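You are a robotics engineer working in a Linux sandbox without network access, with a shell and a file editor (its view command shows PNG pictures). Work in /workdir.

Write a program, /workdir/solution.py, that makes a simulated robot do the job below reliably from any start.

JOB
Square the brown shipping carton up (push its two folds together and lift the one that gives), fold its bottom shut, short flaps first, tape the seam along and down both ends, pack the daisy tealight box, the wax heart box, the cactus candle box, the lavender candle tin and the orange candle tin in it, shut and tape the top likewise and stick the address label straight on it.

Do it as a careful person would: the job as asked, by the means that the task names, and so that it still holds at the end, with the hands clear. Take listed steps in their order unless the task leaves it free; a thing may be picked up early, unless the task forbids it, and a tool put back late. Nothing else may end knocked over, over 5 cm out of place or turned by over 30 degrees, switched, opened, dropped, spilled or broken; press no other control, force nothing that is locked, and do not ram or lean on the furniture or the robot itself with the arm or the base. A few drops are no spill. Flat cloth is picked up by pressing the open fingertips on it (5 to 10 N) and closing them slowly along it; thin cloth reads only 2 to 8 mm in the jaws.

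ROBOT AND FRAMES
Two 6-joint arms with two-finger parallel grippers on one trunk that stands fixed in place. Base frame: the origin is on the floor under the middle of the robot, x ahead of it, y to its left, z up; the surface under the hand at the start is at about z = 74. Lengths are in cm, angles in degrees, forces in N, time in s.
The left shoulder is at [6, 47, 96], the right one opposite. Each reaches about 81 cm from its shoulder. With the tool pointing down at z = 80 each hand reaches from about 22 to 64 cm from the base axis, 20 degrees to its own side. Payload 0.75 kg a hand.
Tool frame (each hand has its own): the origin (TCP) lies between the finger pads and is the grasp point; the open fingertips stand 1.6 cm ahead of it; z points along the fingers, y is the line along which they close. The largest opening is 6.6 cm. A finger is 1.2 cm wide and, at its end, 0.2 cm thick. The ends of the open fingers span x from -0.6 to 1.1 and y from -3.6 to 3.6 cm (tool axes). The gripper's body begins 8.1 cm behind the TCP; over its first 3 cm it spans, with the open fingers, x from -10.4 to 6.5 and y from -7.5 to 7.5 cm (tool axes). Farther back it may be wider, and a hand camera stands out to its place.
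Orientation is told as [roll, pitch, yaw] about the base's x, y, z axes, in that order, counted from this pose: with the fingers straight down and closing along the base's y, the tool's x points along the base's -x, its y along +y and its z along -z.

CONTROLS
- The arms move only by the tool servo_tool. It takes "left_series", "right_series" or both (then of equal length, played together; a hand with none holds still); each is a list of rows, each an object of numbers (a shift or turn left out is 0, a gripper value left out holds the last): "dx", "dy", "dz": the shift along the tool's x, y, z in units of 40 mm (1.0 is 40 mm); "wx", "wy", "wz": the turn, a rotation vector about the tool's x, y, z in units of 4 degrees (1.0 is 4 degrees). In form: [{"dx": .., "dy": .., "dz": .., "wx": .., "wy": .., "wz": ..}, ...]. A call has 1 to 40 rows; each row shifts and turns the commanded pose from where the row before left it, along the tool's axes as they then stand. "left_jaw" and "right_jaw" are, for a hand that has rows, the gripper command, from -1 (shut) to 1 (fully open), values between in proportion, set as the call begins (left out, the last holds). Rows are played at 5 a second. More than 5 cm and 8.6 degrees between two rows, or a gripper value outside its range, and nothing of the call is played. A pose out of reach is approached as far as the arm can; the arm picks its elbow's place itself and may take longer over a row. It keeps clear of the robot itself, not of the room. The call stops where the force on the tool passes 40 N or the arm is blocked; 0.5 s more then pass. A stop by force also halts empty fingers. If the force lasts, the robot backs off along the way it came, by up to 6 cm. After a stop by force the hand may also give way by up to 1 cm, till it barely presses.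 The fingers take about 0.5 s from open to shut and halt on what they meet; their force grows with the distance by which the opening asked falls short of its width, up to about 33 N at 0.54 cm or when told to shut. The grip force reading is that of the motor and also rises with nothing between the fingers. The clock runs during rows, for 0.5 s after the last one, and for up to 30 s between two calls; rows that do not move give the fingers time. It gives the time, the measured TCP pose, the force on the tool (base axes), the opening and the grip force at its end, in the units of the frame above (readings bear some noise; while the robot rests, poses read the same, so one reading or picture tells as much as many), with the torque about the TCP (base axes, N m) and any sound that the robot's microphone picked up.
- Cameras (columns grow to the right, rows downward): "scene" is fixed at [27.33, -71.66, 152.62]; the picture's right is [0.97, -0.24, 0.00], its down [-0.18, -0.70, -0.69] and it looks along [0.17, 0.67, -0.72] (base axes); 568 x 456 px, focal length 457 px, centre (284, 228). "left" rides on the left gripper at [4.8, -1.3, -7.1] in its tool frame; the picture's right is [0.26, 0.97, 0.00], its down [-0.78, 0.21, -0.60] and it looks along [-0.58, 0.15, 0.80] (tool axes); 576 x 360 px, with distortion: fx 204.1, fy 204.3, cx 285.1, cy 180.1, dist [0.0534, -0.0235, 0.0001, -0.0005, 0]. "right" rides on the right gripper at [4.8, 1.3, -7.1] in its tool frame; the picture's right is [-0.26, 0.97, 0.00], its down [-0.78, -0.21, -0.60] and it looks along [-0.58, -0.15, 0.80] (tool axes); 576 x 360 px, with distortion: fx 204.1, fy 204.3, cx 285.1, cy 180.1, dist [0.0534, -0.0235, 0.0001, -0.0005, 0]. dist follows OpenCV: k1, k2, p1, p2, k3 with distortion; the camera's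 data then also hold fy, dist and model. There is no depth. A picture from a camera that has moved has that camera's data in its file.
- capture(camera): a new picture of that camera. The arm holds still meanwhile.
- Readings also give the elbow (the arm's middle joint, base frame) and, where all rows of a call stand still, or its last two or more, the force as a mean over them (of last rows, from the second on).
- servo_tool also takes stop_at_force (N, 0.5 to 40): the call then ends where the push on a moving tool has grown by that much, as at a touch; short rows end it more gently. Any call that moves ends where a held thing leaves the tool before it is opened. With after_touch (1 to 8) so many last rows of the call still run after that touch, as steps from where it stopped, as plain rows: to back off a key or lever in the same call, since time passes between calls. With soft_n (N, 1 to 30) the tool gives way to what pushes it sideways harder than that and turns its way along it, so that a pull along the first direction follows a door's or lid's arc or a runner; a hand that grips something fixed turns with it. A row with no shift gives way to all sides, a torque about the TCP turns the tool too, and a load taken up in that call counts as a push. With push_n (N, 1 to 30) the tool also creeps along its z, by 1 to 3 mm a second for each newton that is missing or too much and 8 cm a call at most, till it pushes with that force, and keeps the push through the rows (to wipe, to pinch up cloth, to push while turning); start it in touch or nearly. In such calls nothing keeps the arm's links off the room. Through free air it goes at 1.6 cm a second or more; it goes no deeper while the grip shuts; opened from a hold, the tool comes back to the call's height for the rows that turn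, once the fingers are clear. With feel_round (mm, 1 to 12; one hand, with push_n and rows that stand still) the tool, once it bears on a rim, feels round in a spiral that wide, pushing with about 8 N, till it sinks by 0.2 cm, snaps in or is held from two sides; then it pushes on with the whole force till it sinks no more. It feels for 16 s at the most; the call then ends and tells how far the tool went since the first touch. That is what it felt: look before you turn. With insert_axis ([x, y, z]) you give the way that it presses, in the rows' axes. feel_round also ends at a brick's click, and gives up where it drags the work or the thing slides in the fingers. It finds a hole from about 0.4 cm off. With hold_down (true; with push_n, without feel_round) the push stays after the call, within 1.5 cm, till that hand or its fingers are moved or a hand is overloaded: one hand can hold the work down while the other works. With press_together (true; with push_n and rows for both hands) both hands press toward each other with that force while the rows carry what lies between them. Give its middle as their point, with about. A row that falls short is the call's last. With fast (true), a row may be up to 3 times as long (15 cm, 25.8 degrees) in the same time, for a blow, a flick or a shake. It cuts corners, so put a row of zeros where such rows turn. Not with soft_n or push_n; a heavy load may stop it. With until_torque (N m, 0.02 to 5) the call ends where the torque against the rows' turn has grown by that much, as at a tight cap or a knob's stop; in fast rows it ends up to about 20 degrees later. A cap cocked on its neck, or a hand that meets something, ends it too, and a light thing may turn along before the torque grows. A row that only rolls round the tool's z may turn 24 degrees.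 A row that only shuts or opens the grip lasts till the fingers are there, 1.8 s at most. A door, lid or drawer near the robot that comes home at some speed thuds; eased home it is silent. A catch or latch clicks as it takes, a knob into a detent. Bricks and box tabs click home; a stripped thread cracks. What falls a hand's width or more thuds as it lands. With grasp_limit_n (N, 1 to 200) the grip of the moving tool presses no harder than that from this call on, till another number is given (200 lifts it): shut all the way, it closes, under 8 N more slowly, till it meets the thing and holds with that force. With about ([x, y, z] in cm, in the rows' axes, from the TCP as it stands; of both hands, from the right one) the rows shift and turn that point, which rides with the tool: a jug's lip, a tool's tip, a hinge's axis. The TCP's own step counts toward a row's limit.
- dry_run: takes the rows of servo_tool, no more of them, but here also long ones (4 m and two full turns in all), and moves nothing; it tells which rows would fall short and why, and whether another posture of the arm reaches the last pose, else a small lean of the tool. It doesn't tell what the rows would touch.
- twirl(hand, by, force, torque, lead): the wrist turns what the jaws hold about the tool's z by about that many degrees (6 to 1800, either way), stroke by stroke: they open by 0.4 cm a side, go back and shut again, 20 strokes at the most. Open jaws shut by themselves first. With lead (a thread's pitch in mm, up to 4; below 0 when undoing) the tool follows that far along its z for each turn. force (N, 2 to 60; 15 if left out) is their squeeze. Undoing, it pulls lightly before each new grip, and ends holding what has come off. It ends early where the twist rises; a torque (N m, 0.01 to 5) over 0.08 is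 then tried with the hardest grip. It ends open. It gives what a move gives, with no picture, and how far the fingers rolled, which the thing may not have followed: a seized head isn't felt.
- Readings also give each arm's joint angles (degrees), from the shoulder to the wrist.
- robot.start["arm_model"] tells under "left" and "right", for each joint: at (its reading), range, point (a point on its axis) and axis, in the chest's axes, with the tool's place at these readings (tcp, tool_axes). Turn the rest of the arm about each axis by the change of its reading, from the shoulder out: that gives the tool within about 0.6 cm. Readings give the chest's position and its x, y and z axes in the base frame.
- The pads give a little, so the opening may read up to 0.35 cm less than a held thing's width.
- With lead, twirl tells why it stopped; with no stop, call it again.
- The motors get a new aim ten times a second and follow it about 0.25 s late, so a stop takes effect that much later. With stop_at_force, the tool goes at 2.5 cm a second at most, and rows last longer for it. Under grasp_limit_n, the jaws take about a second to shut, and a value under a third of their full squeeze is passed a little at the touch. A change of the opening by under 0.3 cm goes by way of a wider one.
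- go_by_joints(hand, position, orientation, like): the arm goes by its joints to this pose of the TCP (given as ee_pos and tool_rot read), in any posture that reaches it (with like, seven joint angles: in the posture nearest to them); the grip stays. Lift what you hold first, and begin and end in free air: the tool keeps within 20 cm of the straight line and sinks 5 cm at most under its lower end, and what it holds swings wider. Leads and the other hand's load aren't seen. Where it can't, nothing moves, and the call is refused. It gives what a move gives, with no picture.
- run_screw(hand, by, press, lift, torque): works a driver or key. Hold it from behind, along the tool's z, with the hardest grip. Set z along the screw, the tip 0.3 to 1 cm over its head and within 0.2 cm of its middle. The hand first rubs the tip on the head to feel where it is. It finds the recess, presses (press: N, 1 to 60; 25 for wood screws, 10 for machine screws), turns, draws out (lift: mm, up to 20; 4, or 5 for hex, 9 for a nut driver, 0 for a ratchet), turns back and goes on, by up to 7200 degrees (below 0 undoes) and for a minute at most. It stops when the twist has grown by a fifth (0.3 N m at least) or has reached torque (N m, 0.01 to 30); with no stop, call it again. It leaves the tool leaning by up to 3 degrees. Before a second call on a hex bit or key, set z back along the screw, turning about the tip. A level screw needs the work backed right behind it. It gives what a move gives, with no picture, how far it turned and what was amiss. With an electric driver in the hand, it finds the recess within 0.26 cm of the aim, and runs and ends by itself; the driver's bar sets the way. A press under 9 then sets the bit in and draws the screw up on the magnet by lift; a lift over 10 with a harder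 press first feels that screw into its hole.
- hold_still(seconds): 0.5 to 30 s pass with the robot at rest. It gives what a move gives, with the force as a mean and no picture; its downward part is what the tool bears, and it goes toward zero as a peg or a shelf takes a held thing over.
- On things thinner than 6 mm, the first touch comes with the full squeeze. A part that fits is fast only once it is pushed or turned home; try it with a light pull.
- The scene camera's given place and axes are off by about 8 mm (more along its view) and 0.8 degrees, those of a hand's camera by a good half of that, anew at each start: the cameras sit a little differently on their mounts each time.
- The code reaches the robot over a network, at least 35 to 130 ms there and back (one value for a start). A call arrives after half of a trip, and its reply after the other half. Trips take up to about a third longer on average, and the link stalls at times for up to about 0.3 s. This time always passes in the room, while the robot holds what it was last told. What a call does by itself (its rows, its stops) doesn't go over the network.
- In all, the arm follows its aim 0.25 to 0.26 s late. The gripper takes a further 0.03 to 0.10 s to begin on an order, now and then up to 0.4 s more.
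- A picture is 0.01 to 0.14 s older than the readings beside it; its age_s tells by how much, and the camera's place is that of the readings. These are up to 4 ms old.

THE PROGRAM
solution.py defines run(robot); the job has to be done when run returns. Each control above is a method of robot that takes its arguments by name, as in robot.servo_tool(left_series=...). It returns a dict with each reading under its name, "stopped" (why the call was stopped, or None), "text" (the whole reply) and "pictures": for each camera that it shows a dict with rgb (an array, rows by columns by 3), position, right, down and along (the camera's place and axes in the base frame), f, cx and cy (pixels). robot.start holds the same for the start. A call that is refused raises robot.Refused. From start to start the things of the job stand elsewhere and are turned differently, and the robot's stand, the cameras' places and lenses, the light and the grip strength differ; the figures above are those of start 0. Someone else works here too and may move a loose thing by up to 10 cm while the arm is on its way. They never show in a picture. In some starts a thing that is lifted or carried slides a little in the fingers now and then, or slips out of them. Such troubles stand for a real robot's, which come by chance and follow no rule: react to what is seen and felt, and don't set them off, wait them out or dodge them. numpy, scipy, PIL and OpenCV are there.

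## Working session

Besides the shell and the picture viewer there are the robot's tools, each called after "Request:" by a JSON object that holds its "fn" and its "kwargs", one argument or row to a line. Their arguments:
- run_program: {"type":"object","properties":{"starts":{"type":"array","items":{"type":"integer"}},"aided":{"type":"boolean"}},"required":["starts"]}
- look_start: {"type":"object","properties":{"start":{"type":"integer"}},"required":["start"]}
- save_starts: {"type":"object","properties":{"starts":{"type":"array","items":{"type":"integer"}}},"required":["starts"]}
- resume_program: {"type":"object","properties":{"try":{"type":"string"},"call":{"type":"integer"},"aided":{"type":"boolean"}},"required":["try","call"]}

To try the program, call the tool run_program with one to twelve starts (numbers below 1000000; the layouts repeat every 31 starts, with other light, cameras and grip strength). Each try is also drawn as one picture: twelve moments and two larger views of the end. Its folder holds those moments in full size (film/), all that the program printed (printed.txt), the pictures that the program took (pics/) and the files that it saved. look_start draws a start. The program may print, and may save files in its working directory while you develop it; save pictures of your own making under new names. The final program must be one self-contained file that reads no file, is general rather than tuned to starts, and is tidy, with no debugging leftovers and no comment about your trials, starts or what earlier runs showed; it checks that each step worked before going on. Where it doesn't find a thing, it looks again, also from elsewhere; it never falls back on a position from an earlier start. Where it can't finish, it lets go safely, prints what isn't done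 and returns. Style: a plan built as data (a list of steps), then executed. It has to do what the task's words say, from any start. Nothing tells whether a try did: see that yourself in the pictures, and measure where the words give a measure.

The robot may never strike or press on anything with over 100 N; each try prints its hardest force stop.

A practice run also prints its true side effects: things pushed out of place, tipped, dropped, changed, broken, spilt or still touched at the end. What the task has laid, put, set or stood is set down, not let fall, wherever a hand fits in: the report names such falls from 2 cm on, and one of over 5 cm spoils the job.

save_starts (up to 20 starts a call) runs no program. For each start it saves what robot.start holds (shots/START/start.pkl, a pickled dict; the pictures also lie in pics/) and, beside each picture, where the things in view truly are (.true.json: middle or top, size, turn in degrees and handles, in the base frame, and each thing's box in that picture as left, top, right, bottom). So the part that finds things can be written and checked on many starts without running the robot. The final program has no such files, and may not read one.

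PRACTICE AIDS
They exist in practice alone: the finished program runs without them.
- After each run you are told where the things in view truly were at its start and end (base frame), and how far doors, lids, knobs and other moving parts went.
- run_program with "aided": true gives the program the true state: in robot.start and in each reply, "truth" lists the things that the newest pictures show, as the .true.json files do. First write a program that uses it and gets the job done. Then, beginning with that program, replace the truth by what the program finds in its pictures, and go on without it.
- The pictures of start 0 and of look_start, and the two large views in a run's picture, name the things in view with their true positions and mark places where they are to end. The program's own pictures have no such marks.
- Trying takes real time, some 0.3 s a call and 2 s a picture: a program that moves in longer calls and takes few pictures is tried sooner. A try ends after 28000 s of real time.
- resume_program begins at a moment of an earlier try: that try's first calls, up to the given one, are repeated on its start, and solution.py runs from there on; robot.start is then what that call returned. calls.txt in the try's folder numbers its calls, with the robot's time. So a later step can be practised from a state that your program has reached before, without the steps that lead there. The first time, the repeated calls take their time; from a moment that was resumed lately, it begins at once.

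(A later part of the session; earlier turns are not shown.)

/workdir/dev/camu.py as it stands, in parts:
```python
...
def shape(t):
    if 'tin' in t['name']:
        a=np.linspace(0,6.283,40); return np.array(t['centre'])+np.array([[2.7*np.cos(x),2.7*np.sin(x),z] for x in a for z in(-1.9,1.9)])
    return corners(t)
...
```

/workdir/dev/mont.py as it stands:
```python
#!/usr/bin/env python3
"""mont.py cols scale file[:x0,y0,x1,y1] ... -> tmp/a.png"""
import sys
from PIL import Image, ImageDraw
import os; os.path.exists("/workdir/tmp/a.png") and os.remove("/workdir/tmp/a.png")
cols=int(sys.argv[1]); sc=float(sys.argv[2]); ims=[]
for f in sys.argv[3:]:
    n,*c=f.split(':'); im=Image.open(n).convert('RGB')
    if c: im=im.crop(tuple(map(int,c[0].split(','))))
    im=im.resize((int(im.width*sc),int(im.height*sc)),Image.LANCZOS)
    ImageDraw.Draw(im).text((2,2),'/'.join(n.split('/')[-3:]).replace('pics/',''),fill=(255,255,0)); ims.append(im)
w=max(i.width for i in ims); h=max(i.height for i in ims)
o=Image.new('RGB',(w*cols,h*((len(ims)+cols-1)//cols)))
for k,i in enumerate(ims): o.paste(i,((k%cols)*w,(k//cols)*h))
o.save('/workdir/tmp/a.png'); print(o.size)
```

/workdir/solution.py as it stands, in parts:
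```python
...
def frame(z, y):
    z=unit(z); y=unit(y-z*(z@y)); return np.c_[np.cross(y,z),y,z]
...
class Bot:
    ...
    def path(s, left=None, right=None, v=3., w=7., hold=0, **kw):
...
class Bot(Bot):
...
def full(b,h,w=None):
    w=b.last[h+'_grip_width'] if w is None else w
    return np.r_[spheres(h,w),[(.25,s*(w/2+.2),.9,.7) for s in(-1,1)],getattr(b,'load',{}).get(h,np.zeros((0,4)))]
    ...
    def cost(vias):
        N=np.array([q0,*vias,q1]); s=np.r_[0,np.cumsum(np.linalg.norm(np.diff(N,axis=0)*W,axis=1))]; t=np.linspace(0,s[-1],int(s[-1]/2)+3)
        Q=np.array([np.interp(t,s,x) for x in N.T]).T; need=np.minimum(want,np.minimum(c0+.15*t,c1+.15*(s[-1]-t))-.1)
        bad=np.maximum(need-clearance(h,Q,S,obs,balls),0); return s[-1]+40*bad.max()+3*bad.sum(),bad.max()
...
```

View /workdir/tmp/a.png

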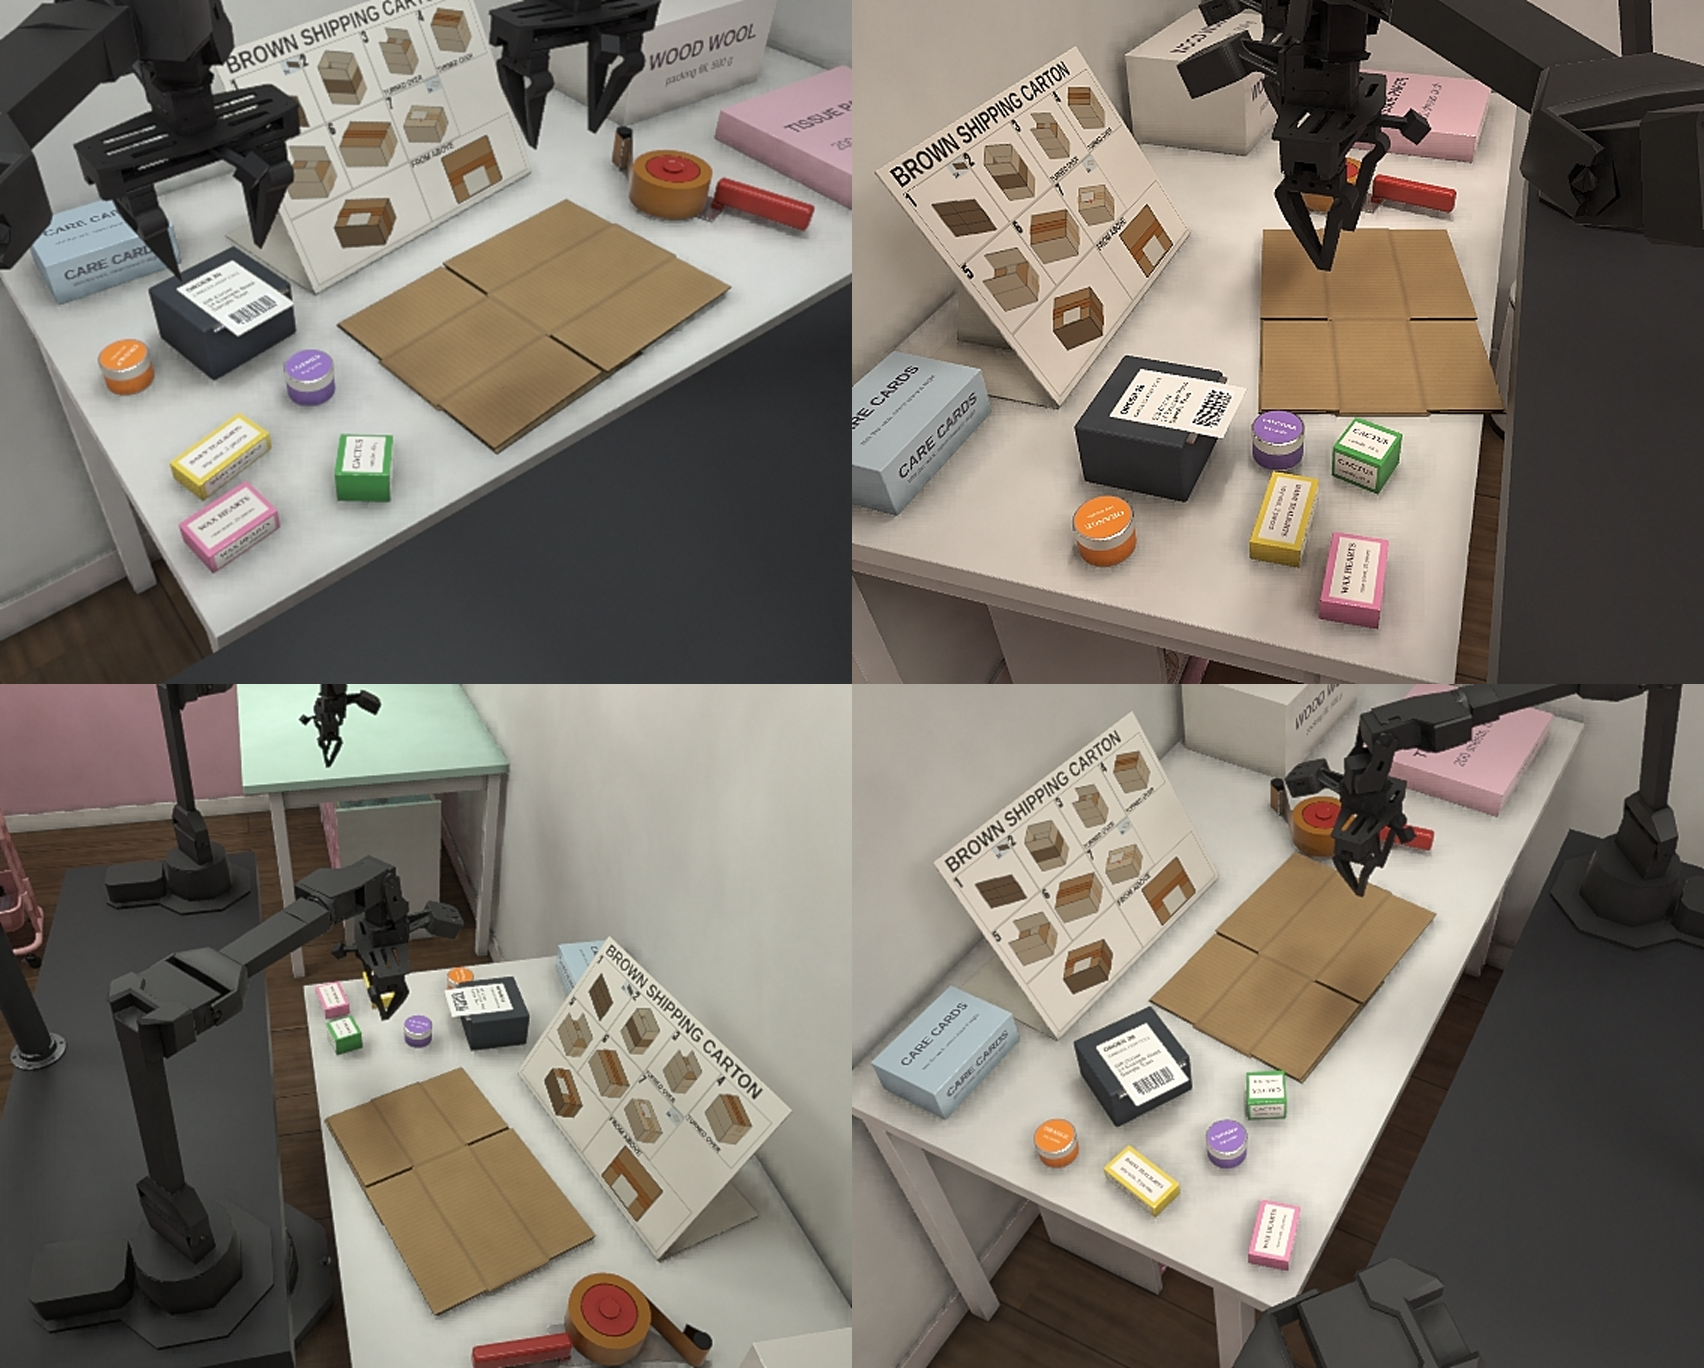

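```bash
mkdir -p /workdir/src; cd /workdir; cat > src/a_geometry.py <<'E'
"""Erect a flat shipping carton, tape its bottom, pack five goods, tape the top and stick the label on.

Lengths are in cm, angles in degrees, forces in N and torques in N m. PLAN, at the end of the file, lists the steps.
"""
import itertools
from dataclasses import dataclass, field, replace

import cv2
import numpy as np
from scipy.optimize import least_squares
from scipy.spatial.distance import cdist
from scipy.spatial.transform import Rotation


class Trouble(Exception):
    """A step did not work out."""


# ---------------------------------------------------------------------------------------------------------------------
# Geometry
# ---------------------------------------------------------------------------------------------------------------------

X, Y, Z = np.eye(3)
SIDES = (1, -1)
TABLE = 74.0


def vec(*values):
    return np.array(values, float)


def unit(a):
    return a / np.linalg.norm(a, axis=-1, keepdims=True)


def sin(degrees):
    return np.sin(np.radians(degrees))


def cos(degrees):
    return np.cos(np.radians(degrees))


def atan2(y, x):
    return np.degrees(np.arctan2(y, x))


def wrap(degrees, period=360):
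    return (degrees + period / 2) % period - period / 2


def turn(axis, degrees):
    """The rotation about an axis; a stack of rotations for an array of angles."""
    skew = np.cross(np.eye(3), unit(axis))
    angle = np.asarray(degrees, float)[..., None, None]
    return np.eye(3) + sin(angle) * skew + (1 - cos(angle)) * (skew @ skew)


def from_rotvec(degrees):
    return Rotation.from_rotvec(np.radians(degrees)).as_matrix()


def to_rotvec(axes):
    return np.degrees(Rotation.from_matrix(axes).as_rotvec())


def angle_between(a, b):
    """The angle of the turn between two sets of axes, or stacks of them."""
    return np.degrees(np.arccos(np.clip(((a * b).sum((-1, -2)) - 1) / 2, -1, 1)))


def axes_along(z, y):
    """Axes with the given z and a y as near as can be to the given one."""
    z = unit(z)
    y = unit(y - z * (z @ y))
    return np.c_[np.cross(y, z), y, z]


class Pose:
    """A place p and axes R. Poses compose with @; called with points, a pose carries them out of its own frame."""

    def __init__(self, p=(0, 0, 0), R=np.eye(3)):
        self.p, self.R = np.array(p, float), np.array(R, float)

    def __matmul__(self, other):
        return Pose(self(other.p), self.R @ other.R)

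    def __call__(self, *points):
        return self.p + np.asarray(points[0] if len(points) == 1 else points, float) @ self.R.T

    def local(self, points):
        return (points - self.p) @ self.R

    def inverse(self):
        return Pose(-self.p @ self.R, self.R.T)

    def shifted(self, by):
        return Pose(self.p + by, self.R)

    def toward(self, other, share):
        return Pose(self.p + share * (other.p - self.p), self.R @ from_rotvec(share * to_rotvec(self.R.T @ other.R)))

    @property
    def yaw(self):
        return atan2(self.R[1, 0], self.R[0, 0])


def level(x, y, z, yaw):
    return Pose((x, y, z), turn(Z, yaw))


@dataclass
class Block:
    """A box-shaped obstacle."""
    pose: Pose
    half: tuple

    def distance(self, points):
        beyond = np.abs(self.pose.local(points)) - self.half
        return np.linalg.norm(np.maximum(beyond, 0), axis=-1) + np.minimum(beyond.max(-1), 0)


E
cat > src/b_arm.py <<'E'
# ---------------------------------------------------------------------------------------------------------------------
# The arms: kinematics, hull, softness
# ---------------------------------------------------------------------------------------------------------------------

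UPPER_ARM, FOREARM, HAND, ELBOW_KINK = 30.59, 30.0, 20.0, 11.3
REACH = 59.8
JOINT_LOW, JOINT_HIGH = vec(-80, -60, 20, -168, -100, -168), vec(120, 69, 172, 168, 122, 168)
STIFFNESS = vec(2.0, 2.7, 4.5, 1.3, 1.0, 0.3)  # N m per degree
FINGERTIP, WIDE, SHUT = 1.6, 6.6, 0.3
POINTING_DOWN = np.diag([-1.0, 1.0, -1.0])


def fingertip_at(point, axes, x=0.25, y=0.0):
    """The tool pose that puts a place on the line of the fingertips at a point."""
    return Pose(point - axes @ vec(x, y, FINGERTIP), axes)


class Arm:
    """One arm. Joint angles and poses are true ones: readings plus the errors that calibration has found."""

    def __init__(self, name):
        self.name = name
        self.sign = 1 if name == "right" else -1
        self.zero_error = np.zeros(6)
        self.base_error = np.zeros(3)
        self.q = np.zeros(6)          # where the joints are meant to be
        self.give = np.zeros(6)       # how far beyond that they are commanded, in order to press
        self.rubbing = np.zeros(6)    # which way each joint's friction is loaded, from -1 to 1
        self.command = Pose()         # the pose that the robot was last told, in its own reckoning
        self.opening = WIDE
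        self.load = np.zeros((0, 4))  # balls (x, y, z, radius) that cover the held thing, in the tool frame

    @property
    def shoulder(self):
        return vec(6, -47 * self.sign, 96) + self.base_error

    def links(self, q):
        """Elbow, wrist and tool axes for joint angles, or for a stack of them."""
        waist = turn(Z, self.sign * q[..., 0])
        elbow = self.shoulder + UPPER_ARM * (waist @ turn(Y, q[..., 1] + ELBOW_KINK))[..., 2]
        forearm = waist @ turn(Y, q[..., 1] + q[..., 2])
        tool = forearm @ turn(Z, self.sign * q[..., 3]) @ turn(Y, q[..., 4]) @ turn(Z, self.sign * q[..., 5])
        return elbow, elbow + FOREARM * forearm[..., 2], tool

    def pose_at(self, q):
        _, wrist, tool = self.links(q)
        return Pose(wrist + HAND * tool[:, 2], tool)

    @property
    def pose(self):
        return self.pose_at(self.q)

    def solve(self, p, R):
        """Joint angles, with the wrist bent downward, and the shoulder-to-wrist distance for stacks of tool poses."""
        wrist = p - HAND * R[..., 2] - self.shoulder
        stretch = np.linalg.norm(wrist, axis=-1)
        heading = atan2(wrist[..., 1], wrist[..., 0])
        bend = np.degrees(np.arccos(np.clip(
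            (stretch ** 2 - UPPER_ARM ** 2 - FOREARM ** 2) / (2 * UPPER_ARM * FOREARM), -1, 1)))
        lean = (atan2(np.hypot(wrist[..., 0], wrist[..., 1]), wrist[..., 2])
                - atan2(FOREARM * sin(bend), UPPER_ARM + FOREARM * cos(bend)))
        rest = np.swapaxes(turn(Z, heading) @ turn(Y, lean + bend), -1, -2) @ R
        return np.stack([self.sign * heading, lean - ELBOW_KINK, bend + ELBOW_KINK,
                         self.sign * atan2(rest[..., 1, 2], rest[..., 0, 2]),
                         np.degrees(np.arccos(np.clip(rest[..., 2, 2], -1, 1))),
                         self.sign * atan2(rest[..., 2, 1], -rest[..., 2, 0])], -1), stretch

    def joints_for(self, pose, like=None):
        """Joint angles for a pose; with like, in that one of the wrist's two postures which is nearer to these."""
        q, stretch = self.solve(pose.p, pose.R)
        if like is not None:
            flipped = vec(*q[:3], wrap(q[3] + 180), -q[4], wrap(q[5] + 180))
            q = min(q, flipped, key=lambda option: np.abs(option - like).sum())
        if stretch > REACH or (q < JOINT_LOW).any() or (q > JOINT_HIGH).any():
            raise Trouble(f"the {self.name} arm does not reach {pose.p.round(1)} (joints {q.round()})")
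        return q

    @staticmethod
    def comfort(q, stretch):
        """How far postures are from the arm's limits and from a straight wrist, on the scale of a clearance."""
        wrist_limit = np.where(np.abs(q[..., 5]) > 125, 100, 120)
        return np.min([(REACH - 0.3 - stretch) * 0.7, (68 - q[..., 1]) / 3, (150 - np.abs(q[..., 3])) / 8,
                       (q[..., 4] - 10) / 8, (wrist_limit - q[..., 4]) / 5, (165 - np.abs(q[..., 5])) / 8], 0)

    def give_for(self, q, force, moment):
        """How far beyond q the joints must be commanded for the tool to exert a force and a moment."""
        _, wrist, tool = self.links(q + np.r_[np.zeros((1, 6)), np.eye(6) * 0.01])
        places = (wrist + HAND * tool[..., 2]) / 100
        work = (places[1:] - places[0]) @ force + np.radians(to_rotvec(tool[1:] @ tool[0].T)) @ moment
        return work / np.radians(0.01) / STIFFNESS

    def command_for(self, q):
        """The pose to tell the robot so that the joints, which sag and stick, come to rest at q."""
        elbow, wrist, tool = self.links(q)
        outward = turn(Z, self.sign * q[0])[:, 0]
        weight = (0.079 * (elbow - self.shoulder) + 0.113 * (wrist - self.shoulder) + 0.74 * tool[:, 2]) @ outward
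        friction = vec(0.12, 0.65 + 0.11 * abs(weight), 0.5, 0.25, 0.3, 0.3)
        sag = vec(0, -0.2 * weight, 0.1, 0, -0.15, 0)
        return self.pose_at(q - self.zero_error + sag + friction * self.rubbing).shifted(-self.base_error)

    def hand_balls(self, opening):
        """Balls (x, y, z, radius) that cover the hand, in the tool frame."""
        finger = [(0.25, 0.2, 0.9, 0.7), (0.2, 0.5, -1.3, 1.0), (0.1, 0.9, -3.5, 1.5), (-1.2, 1.3, -6, 1.5),
                  (1.2, 1.3, -6, 1.5)]
        fingers = [(x, side * (opening / 2 + y), z, radius) for x, y, z, radius in finger for side in SIDES]
        rail = [(x, y, -9.3, 1.7) for x in (-2, 2) for y in (-6, -3, 0, 3, 6)]
        bracket = [(x, y, z, 1.8) for x, z in ((-8, -12.2), (-10.2, -11.3)) for y in (-1.2, 1.2)]
        rest = [(-5, 0, -12.3, 2.4), (4.9, 1.3 * self.sign, -8.4, 1.8), (0, 0, -13, 3.2), (0, 0, -17, 3.4),
                (0, 0, -20, 3.6)]
        return np.array(fingers + rail + bracket + rest)

    def hull(self, q, balls):
        """Centres and radii of balls that cover the hand and the arm, for a stack of joint angles."""
        elbow, wrist, tool = self.links(q)
        hand = wrist[:, None] + (balls[:, :3] + HAND * Z) @ np.swapaxes(tool, 1, 2)
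        shares = np.linspace(0, 1, 7)[1:, None]
        forearm = wrist[:, None] + (elbow - wrist)[:, None] * shares
        return np.concatenate([hand, forearm], 1), np.r_[balls[:, 3], 3, 3, 3, 3.5, 4, 5]


E
cat > src/c_motion.py <<'E'
# ---------------------------------------------------------------------------------------------------------------------
# Moving
# ---------------------------------------------------------------------------------------------------------------------

ROWS_PER_SECOND, ROWS_PER_CALL = 5, 40
ATTITUDES = np.array([turn(Z, heading) @ turn(Y, lean) @ turn(Z, roll - heading) @ POINTING_DOWN
                      for lean in range(0, 91, 6)
                      for heading in np.linspace(0, 360, max(1, int(40 * sin(lean))), endpoint=False)
                      for roll in range(0, 360, 15)])


@dataclass
class Press:
    """A waypoint at which the tool is to exert a force and a moment."""
    pose: Pose
    force: np.ndarray = field(default_factory=lambda: np.zeros(3))
    moment: np.ndarray = field(default_factory=lambda: np.zeros(3))


def gap_to(obstacles, centres, radii):
    """The least gap between balls and the table or any obstacle, for each set of centres."""
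    gap = centres[..., 2] - TABLE
    for block in obstacles:
        gap = np.minimum(gap, block.distance(centres))
    return (gap - radii).min(-1)


def ease_of(arm, p, R, obstacles, opening):
    """For a stack of tool poses at work: joint angles, and the lesser of comfort and the room behind the fingertips."""
    q, stretch = arm.solve(p, R)
    balls = arm.hand_balls(opening)
    balls[:, 3] -= np.clip(1.5 + 0.2 * balls[:, 2], 0, 2) + (balls[:, 2] > 0)
    return q, np.minimum(arm.comfort(q, stretch), gap_to(obstacles, *arm.hull(q, balls)))


def best_attitude(arm, stages, opening, options=ATTITUDES, cost=None):
    """The tool axes that suit all stages of a stroke best, and their ease. A stage is (fingertip, obstacles)."""
    ease, first = np.full(len(options), 1.5), None
    for point, obstacles in stages:
        q, here = ease_of(arm, point - FINGERTIP * options[..., 2], options, obstacles, opening)
        first = q if first is None else first
        ease = np.minimum(ease, here) - 10 * (np.abs(q - first).max(1) > 150)
        keep = ease >= ease.max() - 4
        options, ease, first = options[keep], ease[keep], first[keep]
    best = np.argmax(ease - (cost(options) if cost else 0) - np.abs(first[:, [3, 5]]).sum(1) / 1000)
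    return options[best], ease[best]


class Body:
    """Both arms and the link to the robot."""

    def __init__(self, robot):
        self.robot = robot
        self.reading = robot.start
        self.heard = ""
        self.left, self.right = self.arms = Arm("left"), Arm("right")
        for arm in self.arms:
            arm.q = self.joints(arm)
            droop = arm.q[[1, 2, 4]].sum() - 180
            arm.command = Pose(arm.pose_at(arm.q - droop * vec(0, 0.78, 0.22, 0, 0, 0)).p, POINTING_DOWN)

    def other(self, arm):
        return self.left if arm is self.right else self.right

    def joints(self, arm):
        return np.delete(self.reading[f"{arm.name}_joint angles"], 2) + arm.zero_error

    def tool(self, arm):
        """Where the tool truly is."""
        return arm.pose_at(self.joints(arm))

    def width(self, arm):
        return self.reading[f"{arm.name}_grip_width"]

    def play(self, tracks, jaws=None, **options):
        """Send each arm along its track, a list of (joint angles, give) with one entry a row."""
        commands = {}
        for arm, track in tracks.items():
            commands[arm] = [arm.command]
            for q, give in track:
                arm.rubbing = np.clip(arm.rubbing + (q - arm.q) / 0.25, -1, 1)
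                arm.q, arm.give = q, give
                commands[arm].append(arm.command_for(q + give))
            arm.command = commands[arm][-1]
        steps = {arm: [a.inverse() @ b for a, b in zip(poses, poses[1:])] for arm, poses in commands.items()}
        rows = {arm: [] for arm in tracks}
        for together in zip(*steps.values()):
            parts = 1 + int(max(max(np.linalg.norm(s.p) / 4.9, angle_between(s.R, np.eye(3)) / 8.4) for s in together))
            for arm, step in zip(steps, together):
                poses = [Pose().toward(step, part / parts) for part in range(parts + 1)]
                for a, b in zip(poses, poses[1:]):
                    row = np.r_[a.local(b.p), to_rotvec(a.R.T @ b.R)] / 4
                    rows[arm].append(dict(zip(("dx", "dy", "dz", "wx", "wy", "wz"), row.tolist())))
        for arm, opening in (jaws or {}).items():
            arm.opening = opening
            options[f"{arm.name}_jaw"] = float(np.clip(2 * opening / WIDE - 1, -1, 1))
        self.heard = ""
        for begin in range(0, max(map(len, rows.values())), ROWS_PER_CALL):
            series = {f"{arm.name}_series": row[begin:begin + ROWS_PER_CALL] for arm, row in rows.items()}
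            self.reading = self.robot.servo_tool(**series, **options)
            text = self.reading["text"]
            self.heard += " ".join(line for line in text.split("\n") if line.startswith("heard"))
            if self.reading["stopped"] or "out of reach" in text:
                for arm in tracks:
                    arm.rubbing = np.zeros(6)
                    self.anchor(arm)
                raise Trouble(f"a move ended early: {self.reading['stopped'] or 'out of reach'}")

    def anchor(self, arm):
        """Take the arm, which must hang free, to be meant where it is. This cancels drift in the commanded pose."""
        arm.q, arm.give = self.joints(arm), np.zeros(6)
        arm.command = arm.command_for(arm.q)

    def stroke(self, paths, speed=5.0, turn_rate=30.0, dwell=0.0, **options):
        """Move tools in step along straight lines through waypoints, each a Pose or a Press, and dwell at the last."""
        tracks = {arm: [(arm.q, arm.give)] for arm in paths}
        for waypoints in zip(*paths.values()):
            goals = [goal if isinstance(goal, Press) else Press(goal) for goal in waypoints]
            starts = [arm.pose_at(tracks[arm][-1][0]) for arm in paths]
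            seconds = max(max(np.linalg.norm(goal.pose.p - start.p) / speed,
                              angle_between(goal.pose.R, start.R) / turn_rate) for goal, start in zip(goals, starts))
            ends = [arm.give_for(arm.joints_for(goal.pose, tracks[arm][-1][0]), goal.force, goal.moment)
                    for arm, goal in zip(paths, goals)]
            seconds = max(seconds, *(np.abs(end - tracks[arm][-1][1]).max() / 3 for arm, end in zip(paths, ends)))
            shares = np.linspace(0, 1, 2 + int(seconds * ROWS_PER_SECOND))[1:]
            for arm, start, goal, end in zip(paths, starts, goals, ends):
                give = tracks[arm][-1][1]
                for share in shares:
                    q = arm.joints_for(start.toward(goal.pose, share), tracks[arm][-1][0])
                    tracks[arm].append((q, give + share * (end - give)))
        rest = round(dwell * ROWS_PER_SECOND)
        self.play({arm: track[1:] + track[-1:] * rest for arm, track in tracks.items()}, **options)

    def move(self, arm, *waypoints, **options):
        self.stroke({arm: waypoints}, **options)

    def set_jaws(self, arm, opening, seconds=0.4, **options):
        self.play({arm: [(arm.q, arm.give)] * round(seconds * ROWS_PER_SECOND)}, {arm: opening}, **options)

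    def clearance(self, arm, q, obstacles, opening):
        """The least gap around the arm and its load, the other arm included, for a stack of joint angles."""
        other = self.other(arm)
        centres, radii = arm.hull(q, np.r_[arm.hand_balls(opening), arm.load])
        (theirs,), their_radii = other.hull(other.q[None], np.r_[other.hand_balls(other.opening), other.load])
        apart = (cdist(centres.reshape(-1, 3), theirs) - their_radii).min(1).reshape(centres.shape[:2])
        return np.minimum(gap_to(obstacles, centres, radii), (apart - radii).min(1))

    def route(self, arm, goal, obstacles, opening, room=2.5):
        """Joint angles to pass on the way to goal, found by jiggling two via points until the way is clear."""
        weights = vec(1, 1, 0.8, 0.35, 0.35, 0.25)
        at_start, at_goal = self.clearance(arm, np.array([arm.q, goal]), obstacles, opening)

        def judge(vias):
            nodes = np.array([arm.q, *vias, goal])
            marks = np.r_[0, np.cumsum(np.linalg.norm(np.diff(nodes, axis=0) * weights, axis=1))]
            along = np.linspace(0, marks[-1], int(marks[-1] / 2) + 3)
            q = np.array([np.interp(along, marks, joint) for joint in nodes.T]).T
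            needed = np.minimum(room, np.minimum(at_start + 0.15 * along, at_goal + 0.15 * along[::-1]) - 0.1)
            lack = np.maximum(needed - self.clearance(arm, q, obstacles, opening), 0)
            return marks[-1] + 40 * lack.max() + 3 * lack.sum(), (lack - 0.6 * np.maximum(needed, 0.8)).max(), lack.max()

        chance = np.random.default_rng(0)
        straight = np.array([arm.q + (goal - arm.q) * share for share in (0.25, 0.75)])
        for raised in (0, 15, 30, 45):
            best = straight - raised * vec(0, 1, 0.3, 0, 0, 0)
            verdict = judge(best)
            for attempt in range(400):
                if verdict[2] == 0 and (attempt == 0 or attempt > 100):
                    break
                jiggle = chance.normal(size=(chance.choice([1, 2]), 6)) * chance.choice([2, 5, 12]) / weights ** 0.7
                vias = np.clip(best + jiggle * (chance.random((2, 1)) < 0.75),
                               (-60, -45, 30, -160, 12, -165), (100, 66, 165, 160, 110, 165))
                if (rival := judge(vias)) < verdict:
                    best, verdict = vias, rival
            if verdict[1] <= 0:
                return [*best, goal]
        raise Trouble(f"no clear way for the {arm.name} arm")

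    def travel(self, arm, goal, obstacles, opening=None, speed=18.0):
        """Go through free air to a pose or to joint angles."""
        goal = arm.joints_for(goal) if isinstance(goal, Pose) else goal
        nodes = [arm.q, *self.route(arm, goal, obstacles, arm.opening if opening is None else opening)]
        fine = np.concatenate([np.linspace(a, b, 30) for a, b in zip(nodes, nodes[1:])])
        _, wrist, tool = arm.links(fine)
        seconds = np.max([np.linalg.norm(np.diff(wrist + HAND * tool[..., 2], axis=0), axis=1) / speed,
                          angle_between(tool[1:], tool[:-1]) / 38, np.abs(np.diff(fine, axis=0)).max(1) / 60], 0)
        rows = np.r_[0, np.cumsum(seconds)] * ROWS_PER_SECOND
        pace = np.r_[0.35, 0.7, np.ones(int(rows[-1])), 0.6, 0.25]
        times = np.cumsum(pace) / pace.sum() * rows[-1]
        track = np.array([np.interp(times, rows, joint) for joint in fine.T]).T
        self.play({arm: [(q, np.zeros(6)) for q in track]}, None if opening is None else {arm: opening})
        self.anchor(arm)


E
cat > dev/harness.py <<'E'
# ======================= development harness =======================
import pickle, json, os, sys, time, traceback
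np.set_printoptions(precision=2, suppress=True, linewidth=200)
def log(*a):
    with open('log.txt','a') as f: print(*a,file=f)
class Spy:
    def __init__(s,robot): s.r=robot; s.start=robot.start; s.n=0; s.T={}; s.note(robot.start); s.mock=hasattr(robot,'is_mock')
    def __getstate__(s): return {k:v for k,v in s.__dict__.items() if k not in('r','start')}
    def note(s,r):
        for t in r.get('truth') or []: s.T[t['name'].replace('brown shipping ','').replace('carton ','')]=dict(t,n=s.n)
        extra=[l[:250] for l in r.get('text','').split('\n') if l and not l.startswith(('left_','right_','clock','chest','left joints','right joints','truth','stops so far','heard: rip'))]
        if extra and 'clock' in r: log('  TEXT',s.n,extra)
        return r
    def servo_tool(s,**k): s.n+=1; return s.note(s.r.servo_tool(**k))
    def hold_still(s,**k): s.n+=1; return s.note(s.r.hold_still(**k))
    def capture(s,camera):
        s.n+=1
        if s.mock: return {}
        r=s.note(s.r.capture(camera=camera)); cv2.imwrite(f'c{s.n:03d}_{camera[0]}.png',r['pictures'][camera]['rgb'][...,::-1]); return r
class Pk(pickle.Pickler):
    def persistent_id(s,o): return o.__name__ if isinstance(o,type) and globals().get(o.__name__) is o and o.__module__==Pose.__module__ else None
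class Un(pickle.Unpickler):
    def persistent_load(s,n): return globals()[n]
def mark(b,tag=''):
    b.reading={k:v for k,v in b.reading.items() if k not in('pictures','truth')}
    with open(f'st{b.robot.n:03d}.pkl','wb') as f: Pk(f).dump(b)
    log(f'== mark {b.robot.n} {tag} t={b.reading.get("clock")}')
def restore(robot,run,n):
    b=Un(open(f'/workdir/runs/{run}/st{n:03d}.pkl','rb')).load(); b.robot.r=robot; b.robot.mock=hasattr(robot,'is_mock')
    if b.robot.mock: robot.b=b
    return b
def cap(b,*cs):
    for c in cs: b.robot.capture(camera=c)
def show(b,tag='',arms=None):
    o=f'#{b.robot.n} {tag}'
    for a in arms or b.arms:
        t=b.tool(a); o+=f" | {a.name[0]} tip={t(0,0,1.6).round(1)} e={(t.p-a.pose.p).round(1)} F={np.round(b.reading[a.name+'_force']).astype(int)} q={a.q.round().astype(int)}"
    log(o)
def tbox(b):
    t=b.robot.T['carton']; P=level(*t['centre'],t['yaw']+180); s=b.robot.T['inside']['top']
    if P.R[1,0]<0: P=level(*t['centre'],t['yaw'])
    return level(s[0],s[1],t['centre'][2],P.yaw) if b.robot.T['inside']['n']>=t['n'] else Pose(P(0,-8.675*(1 if t['centre'][2]>84 else -1),0),P.R)
def tstate(b,tag=''):
    T={k:t for k,t in b.robot.T.items() if t['n']==b.robot.n}; o=f'#{b.robot.n} {tag}'
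    if 'carton' in T: t=T['carton']; o+=f" box {tbox(b).p.round(1)} {t['yaw']} tilt {t['tilt']}"
    o+=''.join(f" {k[0]}W {T[k]['now']}" for k in('left wall','right wall') if k in T)
    log(o+''.join(f" {k[0]}{e[0].upper()} {T[f'{k} {e} flap']['now']:.0f}" for e in('bottom','top') for k in('left','right','front','back') if f'{k} {e} flap' in T))
def tclutter(b,skip=()):
    return [Block(level(*t['centre'],t['yaw']),vec(*t['size'])/2) for k,t in b.robot.T.items() if k.endswith(('box','tin','feeder','label')) and k not in skip]+[Block(Pose((0,0,70)),(20,70,13.3))]
def tgun(b,guess):
    if b.robot.mock: return guess
    t=b.robot.T['red tape gun']; c=vec(*t['centre']); h=vec(*t['handles'][0]); f=lambda x:from_rotvec(x)@guess.R
    x=least_squares(lambda x:np.r_[(f(x)@vec(9.33,0,1.78)-(c-h))/.05,(np.degrees(np.arccos(-f(x)[2,1]))-t['tilt'])/.4*(t['tilt']>5),x*.05,(x@guess.R[:,0])*.7],np.zeros(3)).x
    return Pose(h,f(x))
def run(robot):
    t0=time.time()
    try: main(robot)
    except Exception as e: log('ABORT',repr(e),[(f.name,f.line[:60]) for f in traceback.extract_tb(e.__traceback__)[1:5]])
    log('wall',round(time.time()-t0),'cpu',round(time.process_time()))
E
cat > dev/mock2.py <<'E'
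import sys,os,numpy as np
os.makedirs('/workdir/tmp/mock',exist_ok=True); os.chdir('/workdir/tmp/mock'); os.system('rm -f *')
sys.path.insert(0,'/workdir'); sys.dont_write_bytecode=True
import solution as S
class M:
    is_mock=1; start={}
    def servo_tool(s,**k):
        r=dict(s.b.reading,text='heard: rip',stopped=None); r['clock']=round(r['clock']+.7+max([len(v) for v in k.values() if isinstance(v,list)]+[0])/5,1)
        for a in s.b.arms: r[a.name+'_joint angles']=np.insert(a.q-a.zero_error,2,0)
        return r
    hold_still=servo_tool
S.run(M()); os.system('cut -c1-200 log.txt | tail -%s'%os.environ.get('N',8))
E
cat > dev/b <<'E'
#!/bin/sh
cd /workdir; cat src/*.py dev/harness.py > solution.py; for f in "$@"; do cat dev/$f >> solution.py; done
[ -n "$NOMOCK" ] || python3 dev/mock2.py
E
chmod +x dev/b
cat > dev/x1.py <<'E'
ROLLER=vec(23.55,0,-3.35)
GUN_BALLS=np.array([(x,0,0,1.7) for x in(-4.5,-2,.5,3,5.5)]+[(13.2+3*cos(a),0,2.55+3*sin(a),3.2) for a in range(0,360,45)]+[(x,y,z,1.4) for y in(-1.6,1.6) for x,z in((23.55,-3.35),(21.5,-1.8),(19,-1.5))])
def old(robot,run,n):
    cmd,T,aim,qd,fs,last=pickle.load(open(f'/workdir/runs/{run}/cmds.pkl','rb'))[n]
    spy=Spy(robot); spy.start=last; spy.n=n; spy.T=T; b=Body(spy)
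    if spy.mock: robot.b=b
    for a,o,e in zip(b.arms,(vec(0,.11,-.33,-1.15,-1.79,2.92),vec(-.4,.2,-.55,2.58,-2.65,2.72)),(vec(-1.15,-.36,.17),vec(-1.1,-.56,.1))):
        a.zero_error,a.base_error,a.q,a.rubbing,a.command=o,e,qd[a.name],fs[a.name],Pose(*aim[a.name])
    return b
def gun_at(C,u,z,lean,v=0):
    x=-C.R[:,0]*sin(lean)-Z*cos(lean); y=np.cross(C.R[:,0],Z); G=np.c_[x,y,np.cross(x,y)]; return Pose(C(u,v,z)-G@ROLLER,G)
def rol(b,tag=''):
    C=tbox(b); t=b.tool(b.right); G=tgun(b,t@b.grip.inverse()); ih=G.inverse()@t; T=b.robot.T
    log(f"#{b.robot.n} {tag} rol {C.local(G(ROLLER)).round(2)} lean {np.degrees(np.arcsin(-G.R[:,0]@C.R[:,0])):.0f} ih {to_rotvec(b.grip.R@ih.R.T).round(1)} F={np.round(b.reading['right_force']@C.R).astype(int)} M={(b.reading['right_moment']@C.R).round(2)} e1={(b.right.q+b.right.give-b.joints(b.right))[0]:.1f} w={b.width(b.right)} box {C.p[:2].round(1)} {C.yaw:.0f} {T['carton']['tilt']}",[round(T[k+' bottom flap']['now']) for k in('front','back')],b.heard[6:])
def main(robot):
    b=old(robot,'033_start11',65); R=b.right; b.anchor(R); cap(b,'scene')
    C=tbox(b); log(C.p,C.yaw); g=b.robot.T['red tape gun']; G=Pose(g['handles'][0],turn(Z,g['yaw'])@turn(X,-90))
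    obs=tclutter(b)+[Block(C.shifted(-4.2*Z),(12.35,8.85,9.4))]
    b.grip=Pose((4.5,.7,0),axes_along(vec(sin(35),cos(35),0),Z)); P=G@b.grip
    b.travel(R,P.shifted(6*Z),obs+[Block(level(*g['centre'],g['yaw']),vec(*g['size'])/2)],5); show(b)
    b.move(R,P); show(b,arms=[R]); b.set_jaws(R,0,.6); b.move(R,P.shifted(8*Z)); b.anchor(R); R.opening=2.2
    R.load=np.c_[b.grip.local(GUN_BALLS[:,:3]),GUN_BALLS[:,3]]
    b.travel(R,gun_at(C,-16,.2,-55)@b.grip,obs); show(b); cap(b,'scene'); rol(b)
    b.grip=tgun(b,b.tool(R)@b.grip.inverse()).inverse()@b.tool(R); log(b.grip.p,b.grip.R)
    b.move(R,gun_at(C,-14.5,.2,-55)@b.grip); b.anchor(R); rol(b); cap(b,'right','left','scene'); mark(b)
E
N=20 dev/b x1.py
```

```text
[ 41.6 -15.5  87.6] 132.0
#67  | l tip=[35.8 -9.5 92.3] e=[0. 0. 0.] F=[ 2 -2 14] q=[ 54  36  73  39  38 -57] | r tip=[ 44.3 -56.1  80.9] e=[0. 0. 0.] F=[6 6 1] q=[ -24   15  131   75   23 -111]
#68  | r tip=[ 44.3 -56.1  74.9] e=[0. 0. 0.] F=[6 6 1] q=[ -24   26  131  101   23 -139]
#71  | l tip=[35.8 -9.5 92.3] e=[0. 0. 0.] F=[ 2 -2 14] q=[ 54  36  73  39  38 -57] | r tip=[ 65.  -38.5  95.5] e=[0. 0. 0.] F=[6 6 1] q=[-11  48  60  74  78 135]
#72  rol [-16.    0.    0.2] lean -55 ih [-0. -0. -0.] F=[ 0 -8  1] M=[-0.18 -0.02  0.08] e1=0.0 w=6.6 box [ 41.6 -15.5] 132 90 [90, 90]  rip
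[4.5 0.7 0. ] [[-0.82  0.    0.57]
 [ 0.57 -0.    0.82]
 [-0.    1.   -0.  ]]
#73  rol [-14.5  -0.    0.2] lean -55 ih [ 0. -0. -0.] F=[ 0 -8  1] M=[-0.18 -0.02  0.08] e1=0.0 w=6.6 box [ 41.6 -15.5] 132 90 [90, 90]  rip
== mark 76  t=160.1
wall 1 cpu 3
```

```bash
cd /workdir; sed -i 's/vec(sin(35),cos(35),0),Z))/vec(sin(35),cos(35),0),-Z))/' dev/x1.py; N=20 dev/b x1.py | cut -c1-20,80-200
```

```text
[ 41.6 -15.5  87.6] 
#67  | l tip=[35.8 --57] | r tip=[ 44.3 -56.1  80.9] e=[0. 0. 0.] F=[6 6 1] q=[-24  15 131  75  23  69]
#68  | r tip=[ 44.3  41]
#71  | l tip=[35.8 --57] | r tip=[ 65.  -38.5  95.5] e=[0. 0. 0.] F=[6 6 1] q=[-11  48  60  74  78 -45]
#72  rol [-16.    0..02  0.08] e1=0.0 w=6.6 box [ 41.6 -15.5] 132 90 [90, 90]  rip
[4.5 0.7 0. ] [[ 0.8
 [-0.57  0.    0.82]
 [ 0.   -1.   -0.  ]
#73  rol [-14.5  -0..02  0.08] e1=0.0 w=6.6 box [ 41.6 -15.5] 132 90 [90, 90]  rip
== mark 76  t=161.7
wall 1 cpu 3
```

Request:
{"fn": "resume_program", "kwargs": {
  "try": "033_start11",
  "call": 65,
  "aided": true
}}

```text
start 11: the program ran to its end; ended at 162 s after 6 calls; force stops 0; side effects: parcel back bottom is still touched; parcel front bottom is still touched; parcel gun is still touched; picture: runs/034_start11/film.png
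truly, at the start (base frame, cm): brown shipping carton middle [41.7, -11.5, 74.2], turned -84.0 degrees; daisy tealight box middle [42.2, 21.9, 75.2], turned -75.0 degrees; brown shipping carton inside top [37.3, -11.9, 82.8], turned -84.0 degrees; wax heart box middle [33.7, 25.1, 75.3], turned -82.0 degrees; cactus candle box middle [31.8, 11.5, 76.0], turned -38.0 degrees; lavender candle tin middle [46.2, 9.4, 75.9], turned -85.0 degrees; orange candle tin middle [59.5, 24.9, 75.9], turned 122.0 degrees; address label middle [57.1, 12.1, 81.5], turned -80.0 degrees; brown shipping carton left bottom flap middle [32.4, -8.9, 74.9], turned to 0.0 degrees (shut 90.0, open 0.0); brown shipping carton front bottom flap middle [32.4, -12.4, 74.2], turned to 0.0 degrees (shut 90.0, open 0.0); brown shipping carton left wall middle [41.4, -8.0, 74.9], turned to 2.0 degrees (shut 90.0, open 0.0); brown shipping carton back bottom flap middle [34.0, -29.3, 75.2], turned to 0.0 degrees (shut 90.0, open 0.0); brown shipping carton left top flap middle [50.3, -7.1, 74.9], turned to 0.0 degrees (shut 90.0, open 0.0); label feeder middle [59.7, 12.6, 77.7], turned -80.0 degrees; brown shipping carton front top flap middle [51.1, -10.6, 74.2], turned to 0.0 degrees (shut 90.0, open 0.0); brown shipping carton back wall middle [43.4, -28.4, 75.2], turned to 178.0 degrees (shut 90.0, open 0.0)
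truly, at the end (base frame, cm): brown shipping carton middle [35.1, -21.2, 87.6], turned -48.0 degrees; daisy tealight box middle [42.2, 21.9, 75.2], turned -75.0 degrees; brown shipping carton inside top [41.6, -15.4, 92.1], turned -48.0 degrees; wax heart box middle [33.7, 25.1, 75.3], turned -82.0 degrees; cactus candle box middle [31.8, 11.5, 76.0], turned -38.0 degrees; lavender candle tin middle [46.2, 9.4, 75.9], turned -85.0 degrees; orange candle tin middle [59.5, 24.9, 75.9], turned 122.0 degrees; address label middle [57.1, 12.1, 81.5], turned -80.0 degrees; brown shipping carton left bottom flap middle [36.4, -9.5, 92.3], turned to 90.0 degrees (shut 90.0, open 0.0); red tape gun middle [61.7, -36.5, 91.6], turned 114.0 degrees; brown shipping carton left wall middle [33.5, -6.3, 87.6], turned to 90.1 degrees (shut 90.0, open 0.0); brown shipping carton back bottom flap middle [44.9, -12.5, 92.7], turned to 90.3 degrees (shut 90.0, open 0.0); brown shipping carton front bottom flap middle [38.4, -18.3, 92.7], turned to 90.3 degrees (shut 90.0, open 0.0); brown shipping carton back wall middle [48.1, -9.6, 87.6], turned to 89.9 degrees (shut 90.0, open 0.0); brown shipping carton left top flap middle [33.5, -6.3, 78.6], turned to -0.0 degrees (shut 90.0, open 0.0); brown shipping carton front top flap middle [35.5, -20.9, 78.3], turned to 5.6 degrees (shut 90.0, open 0.0)
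truly, parts that move: brown shipping carton left bottom flap turns from 90 (shut) to 0 (open) degrees: 0 at the start, 0 to 90 on the way, 90 at the end; brown shipping carton front bottom flap turns from 90 (shut) to 0 (open) degrees: 0 at the start, -0.9 to 90.3 on the way, 90.3 at the end; brown shipping carton left wall turns from 90 (shut) to 0 (open) degrees: 2 at the start, 2 to 90.2 on the way, 90.1 at the end; brown shipping carton back bottom flap turns from 90 (shut) to 0 (open) degrees: 0 at the start, 0 to 90.3 on the way, 90.3 at the end; brown shipping carton left top flap turns from 90 (shut) to 0 (open) degrees: 0 at the start, 0 to 0 on the way, -0 at the end; brown shipping carton front top flap turns from 90 (shut) to 0 (open) degrees: 0 at the start, 0 to 6.2 on the way, 5.6 at the end; brown shipping carton back wall turns from 90 (shut) to 0 (open) degrees: 178 at the start, 89.8 to 178 on the way, 89.9 at the end; brown shipping carton right bottom flap turns from 90 (shut) to 0 (open) degrees: 81.8 at the start, 81.7 to 90 on the way, 90 at the end
```

```bash
cd /workdir; cat > dev/lg <<'E'
#!/bin/sh
cd /workdir; cat ${1:-$(dev/last)}/log.txt | sed 's/  */ /g; s/\[ /[/g; s/ \]/]/g' | cut -c1-230
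E
dev/lg; dev/mont.py 3 1 $(dev/last)c0*.png
```

```text
 TEXT 0 ['taken']
[41.6 -15.5 87.6] 132.0
#67 | l tip=[36. -10. 93.7] e=[0.2 -0.4 1.3] F=[2 -1 14] q=[54 36 73 39 38 -57] | r tip=[43.9 -55.6 80.6] e=[0. 0. 0.] F=[-2 1 4] q=[-24 15 132 76 24 69]
#68 | r tip=[44.8 -56.5 75.1] e=[0.6 -0.4 0.2] F=[-5 2 5] q=[-24 26 131 101 23 41]
#71 | l tip=[36. -10. 93.7] e=[0.2 -0.5 1.3] F=[1 0 14] q=[54 36 73 39 38 -57] | r tip=[65.2 -38.6 95.] e=[0. 0. 0.] F=[-17 3 -3] q=[-11 48 59 72 77 -44]
#72 rol [-16.36 0.19 -0.38] lean -54 ih [-0. 0. -0.] F=[14 11 -3] M=[0.18 0.36 -0.21] e1=0.0 w=2.16 box [41.6 -15.4] 132 90 [90, 90] 
[4.5 0.7 0.] [[0.82 0. 0.57]
 [-0.57 0. 0.82]
 [0. -1. -0.]]
#73 rol [-14.55 -0.01 0.23] lean -55 ih [-0. -0. 0.] F=[-14 -11 -8] M=[0.13 0.17 0.23] e1=0.0 w=2.16 box [41.6 -15.4] 132 90 [90, 90] 
== mark 76 t=162.5
wall 21 cpu 3Traceback (most recent call last):
  File "/workdir/dev/mont.py", line 8, in <module>
    n,*c=f.split(':'); im=Image.open(n).convert('RGB')
                          ~~~~~~~~~~^^^
    fp = builtins.open(filename, "rb")
FileNotFoundError: [Errno 2] No such file or directory: '/workdir/runs/034_start11/c0*.png'
```

View /workdir/tmp/a.png

```text
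The path /workdir/tmp/a.png does not exist. Please provide a valid path.
```

```bash
cd /workdir; sed -i "s/hasattr(robot,'is_mock')/(type(robot).__name__=='M')/g" dev/harness.py; N=1 dev/b x1.py
```

```text
wall 1 cpu 3
```

Request:
{"fn": "resume_program", "kwargs": {
  "try": "033_start11",
  "call": 65,
  "aided": true
}}

```text
start 11: the program ran to its end; ended at 164 s after 11 calls; force stops 0; side effects: parcel back bottom is still touched; parcel front bottom is still touched; parcel gun is still touched; picture: runs/035_start11/film.png
truly, at the start (base frame, cm): brown shipping carton middle [41.7, -11.5, 74.2], turned -84.0 degrees; daisy tealight box middle [42.2, 21.9, 75.2], turned -75.0 degrees; brown shipping carton inside top [37.3, -11.9, 82.8], turned -84.0 degrees; wax heart box middle [33.7, 25.1, 75.3], turned -82.0 degrees; cactus candle box middle [31.8, 11.5, 76.0], turned -38.0 degrees; lavender candle tin middle [46.2, 9.4, 75.9], turned -85.0 degrees; orange candle tin middle [59.5, 24.9, 75.9], turned 122.0 degrees; address label middle [57.1, 12.1, 81.5], turned -80.0 degrees; brown shipping carton left bottom flap middle [32.4, -8.9, 74.9], turned to 0.0 degrees (shut 90.0, open 0.0); brown shipping carton front bottom flap middle [32.4, -12.4, 74.2], turned to 0.0 degrees (shut 90.0, open 0.0); brown shipping carton left wall middle [41.4, -8.0, 74.9], turned to 2.0 degrees (shut 90.0, open 0.0); brown shipping carton back bottom flap middle [34.0, -29.3, 75.2], turned to 0.0 degrees (shut 90.0, open 0.0); brown shipping carton left top flap middle [50.3, -7.1, 74.9], turned to 0.0 degrees (shut 90.0, open 0.0); label feeder middle [59.7, 12.6, 77.7], turned -80.0 degrees; brown shipping carton front top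 flap middle [51.1, -10.6, 74.2], turned to 0.0 degrees (shut 90.0, open 0.0); brown shipping carton back wall middle [43.4, -28.4, 75.2], turned to 178.0 degrees (shut 90.0, open 0.0)
truly, at the end (base frame, cm): brown shipping carton middle [35.1, -21.2, 87.6], turned -48.0 degrees; daisy tealight box middle [42.2, 21.9, 75.2], turned -75.0 degrees; brown shipping carton inside top [41.6, -15.4, 92.1], turned -48.0 degrees; wax heart box middle [33.7, 25.1, 75.3], turned -82.0 degrees; cactus candle box middle [31.8, 11.5, 76.0], turned -38.0 degrees; lavender candle tin middle [46.2, 9.4, 75.9], turned -85.0 degrees; orange candle tin middle [59.5, 24.9, 75.9], turned 122.0 degrees; address label middle [57.1, 12.1, 81.5], turned -80.0 degrees; brown shipping carton left bottom flap middle [36.4, -9.5, 92.3], turned to 90.0 degrees (shut 90.0, open 0.0); red tape gun middle [61.0, -37.2, 91.7], turned 131.0 degrees; brown shipping carton left wall middle [33.5, -6.3, 87.6], turned to 90.1 degrees (shut 90.0, open 0.0); brown shipping carton back bottom flap middle [44.9, -12.5, 92.7], turned to 90.3 degrees (shut 90.0, open 0.0); brown shipping carton front bottom flap middle [38.4, -18.3, 92.7], turned to 90.3 degrees (shut 90.0, open 0.0); brown shipping carton back wall middle [48.1, -9.6, 87.6], turned to 89.9 degrees (shut 90.0, open 0.0); brown shipping carton left top flap middle [33.6, -6.3, 78.6], turned to -0.0 degrees (shut 90.0, open 0.0); brown shipping carton right bottom flap middle [46.8, -21.3, 92.3], turned to 90.0 degrees (shut 90.0, open 0.0)
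truly, parts that move: brown shipping carton left bottom flap turns from 90 (shut) to 0 (open) degrees: 0 at the start, 0 to 90 on the way, 90 at the end; brown shipping carton front bottom flap turns from 90 (shut) to 0 (open) degrees: 0 at the start, 0 to 90.3 on the way, 90.3 at the end; brown shipping carton left wall turns from 90 (shut) to 0 (open) degrees: 2 at the start, 2 to 90.2 on the way, 90.1 at the end; brown shipping carton back bottom flap turns from 90 (shut) to 0 (open) degrees: 0 at the start, 0 to 90.3 on the way, 90.3 at the end; brown shipping carton left top flap turns from 90 (shut) to 0 (open) degrees: 0 at the start, 0 to 0 on the way, -0 at the end; brown shipping carton front top flap turns from 90 (shut) to 0 (open) degrees: 0 at the start, 0 to 6 on the way, 5.6 at the end; brown shipping carton back wall turns from 90 (shut) to 0 (open) degrees: 178 at the start, 89.8 to 178 on the way, 89.9 at the end; brown shipping carton back top flap turns from 90 (shut) to 0 (open) degrees: -0.2 at the start, -0.2 to -0.2 on the way, -0.2 at the end
```

```bash
cd /workdir; dev/lg | tail -9; dev/mont.py 3 1 $(ls $(dev/last)c0*.png | tail -3)
```

```text
#68 | r tip=[44.9 -56.3 75.2] e=[0.6 -0.2 0.3] F=[-5 2 6] q=[-24 26 131 101 23 41]
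#71 | l tip=[36. -10. 93.7] e=[0.2 -0.5 1.3] F=[1 0 14] q=[54 36 73 39 38 -57] | r tip=[65.2 -38.5 95.3] e=[0. 0. 0.] F=[-10 1 -3] q=[-11 48 59 73 77 -45]
#72 rol [-16.85 -4.79 0.22] lean -52 ih [-0.3 0.4 15.7] F=[7 7 -3] M=[0.16 0.28 -0.01] e1=0.0 w=2.18 box [41.6 -15.4] 132 90 [90, 90] 
[4.71 0.97 -0.14] [[0.63 0.01 0.77]
 [-0.77 0. 0.63]
 [0. -1. 0.01]]
#73 rol [-14.73 -0.21 0.15] lean -54 ih [0.6 -0.4 0.2] F=[15 13 -4] M=[-0.2 0.22 -0.2] e1=0.0 w=2.19 box [41.6 -15.4] 132 90 [90, 90] 
== mark 76 t=163.1
wall 24 cpu 3
(1728, 456)
```

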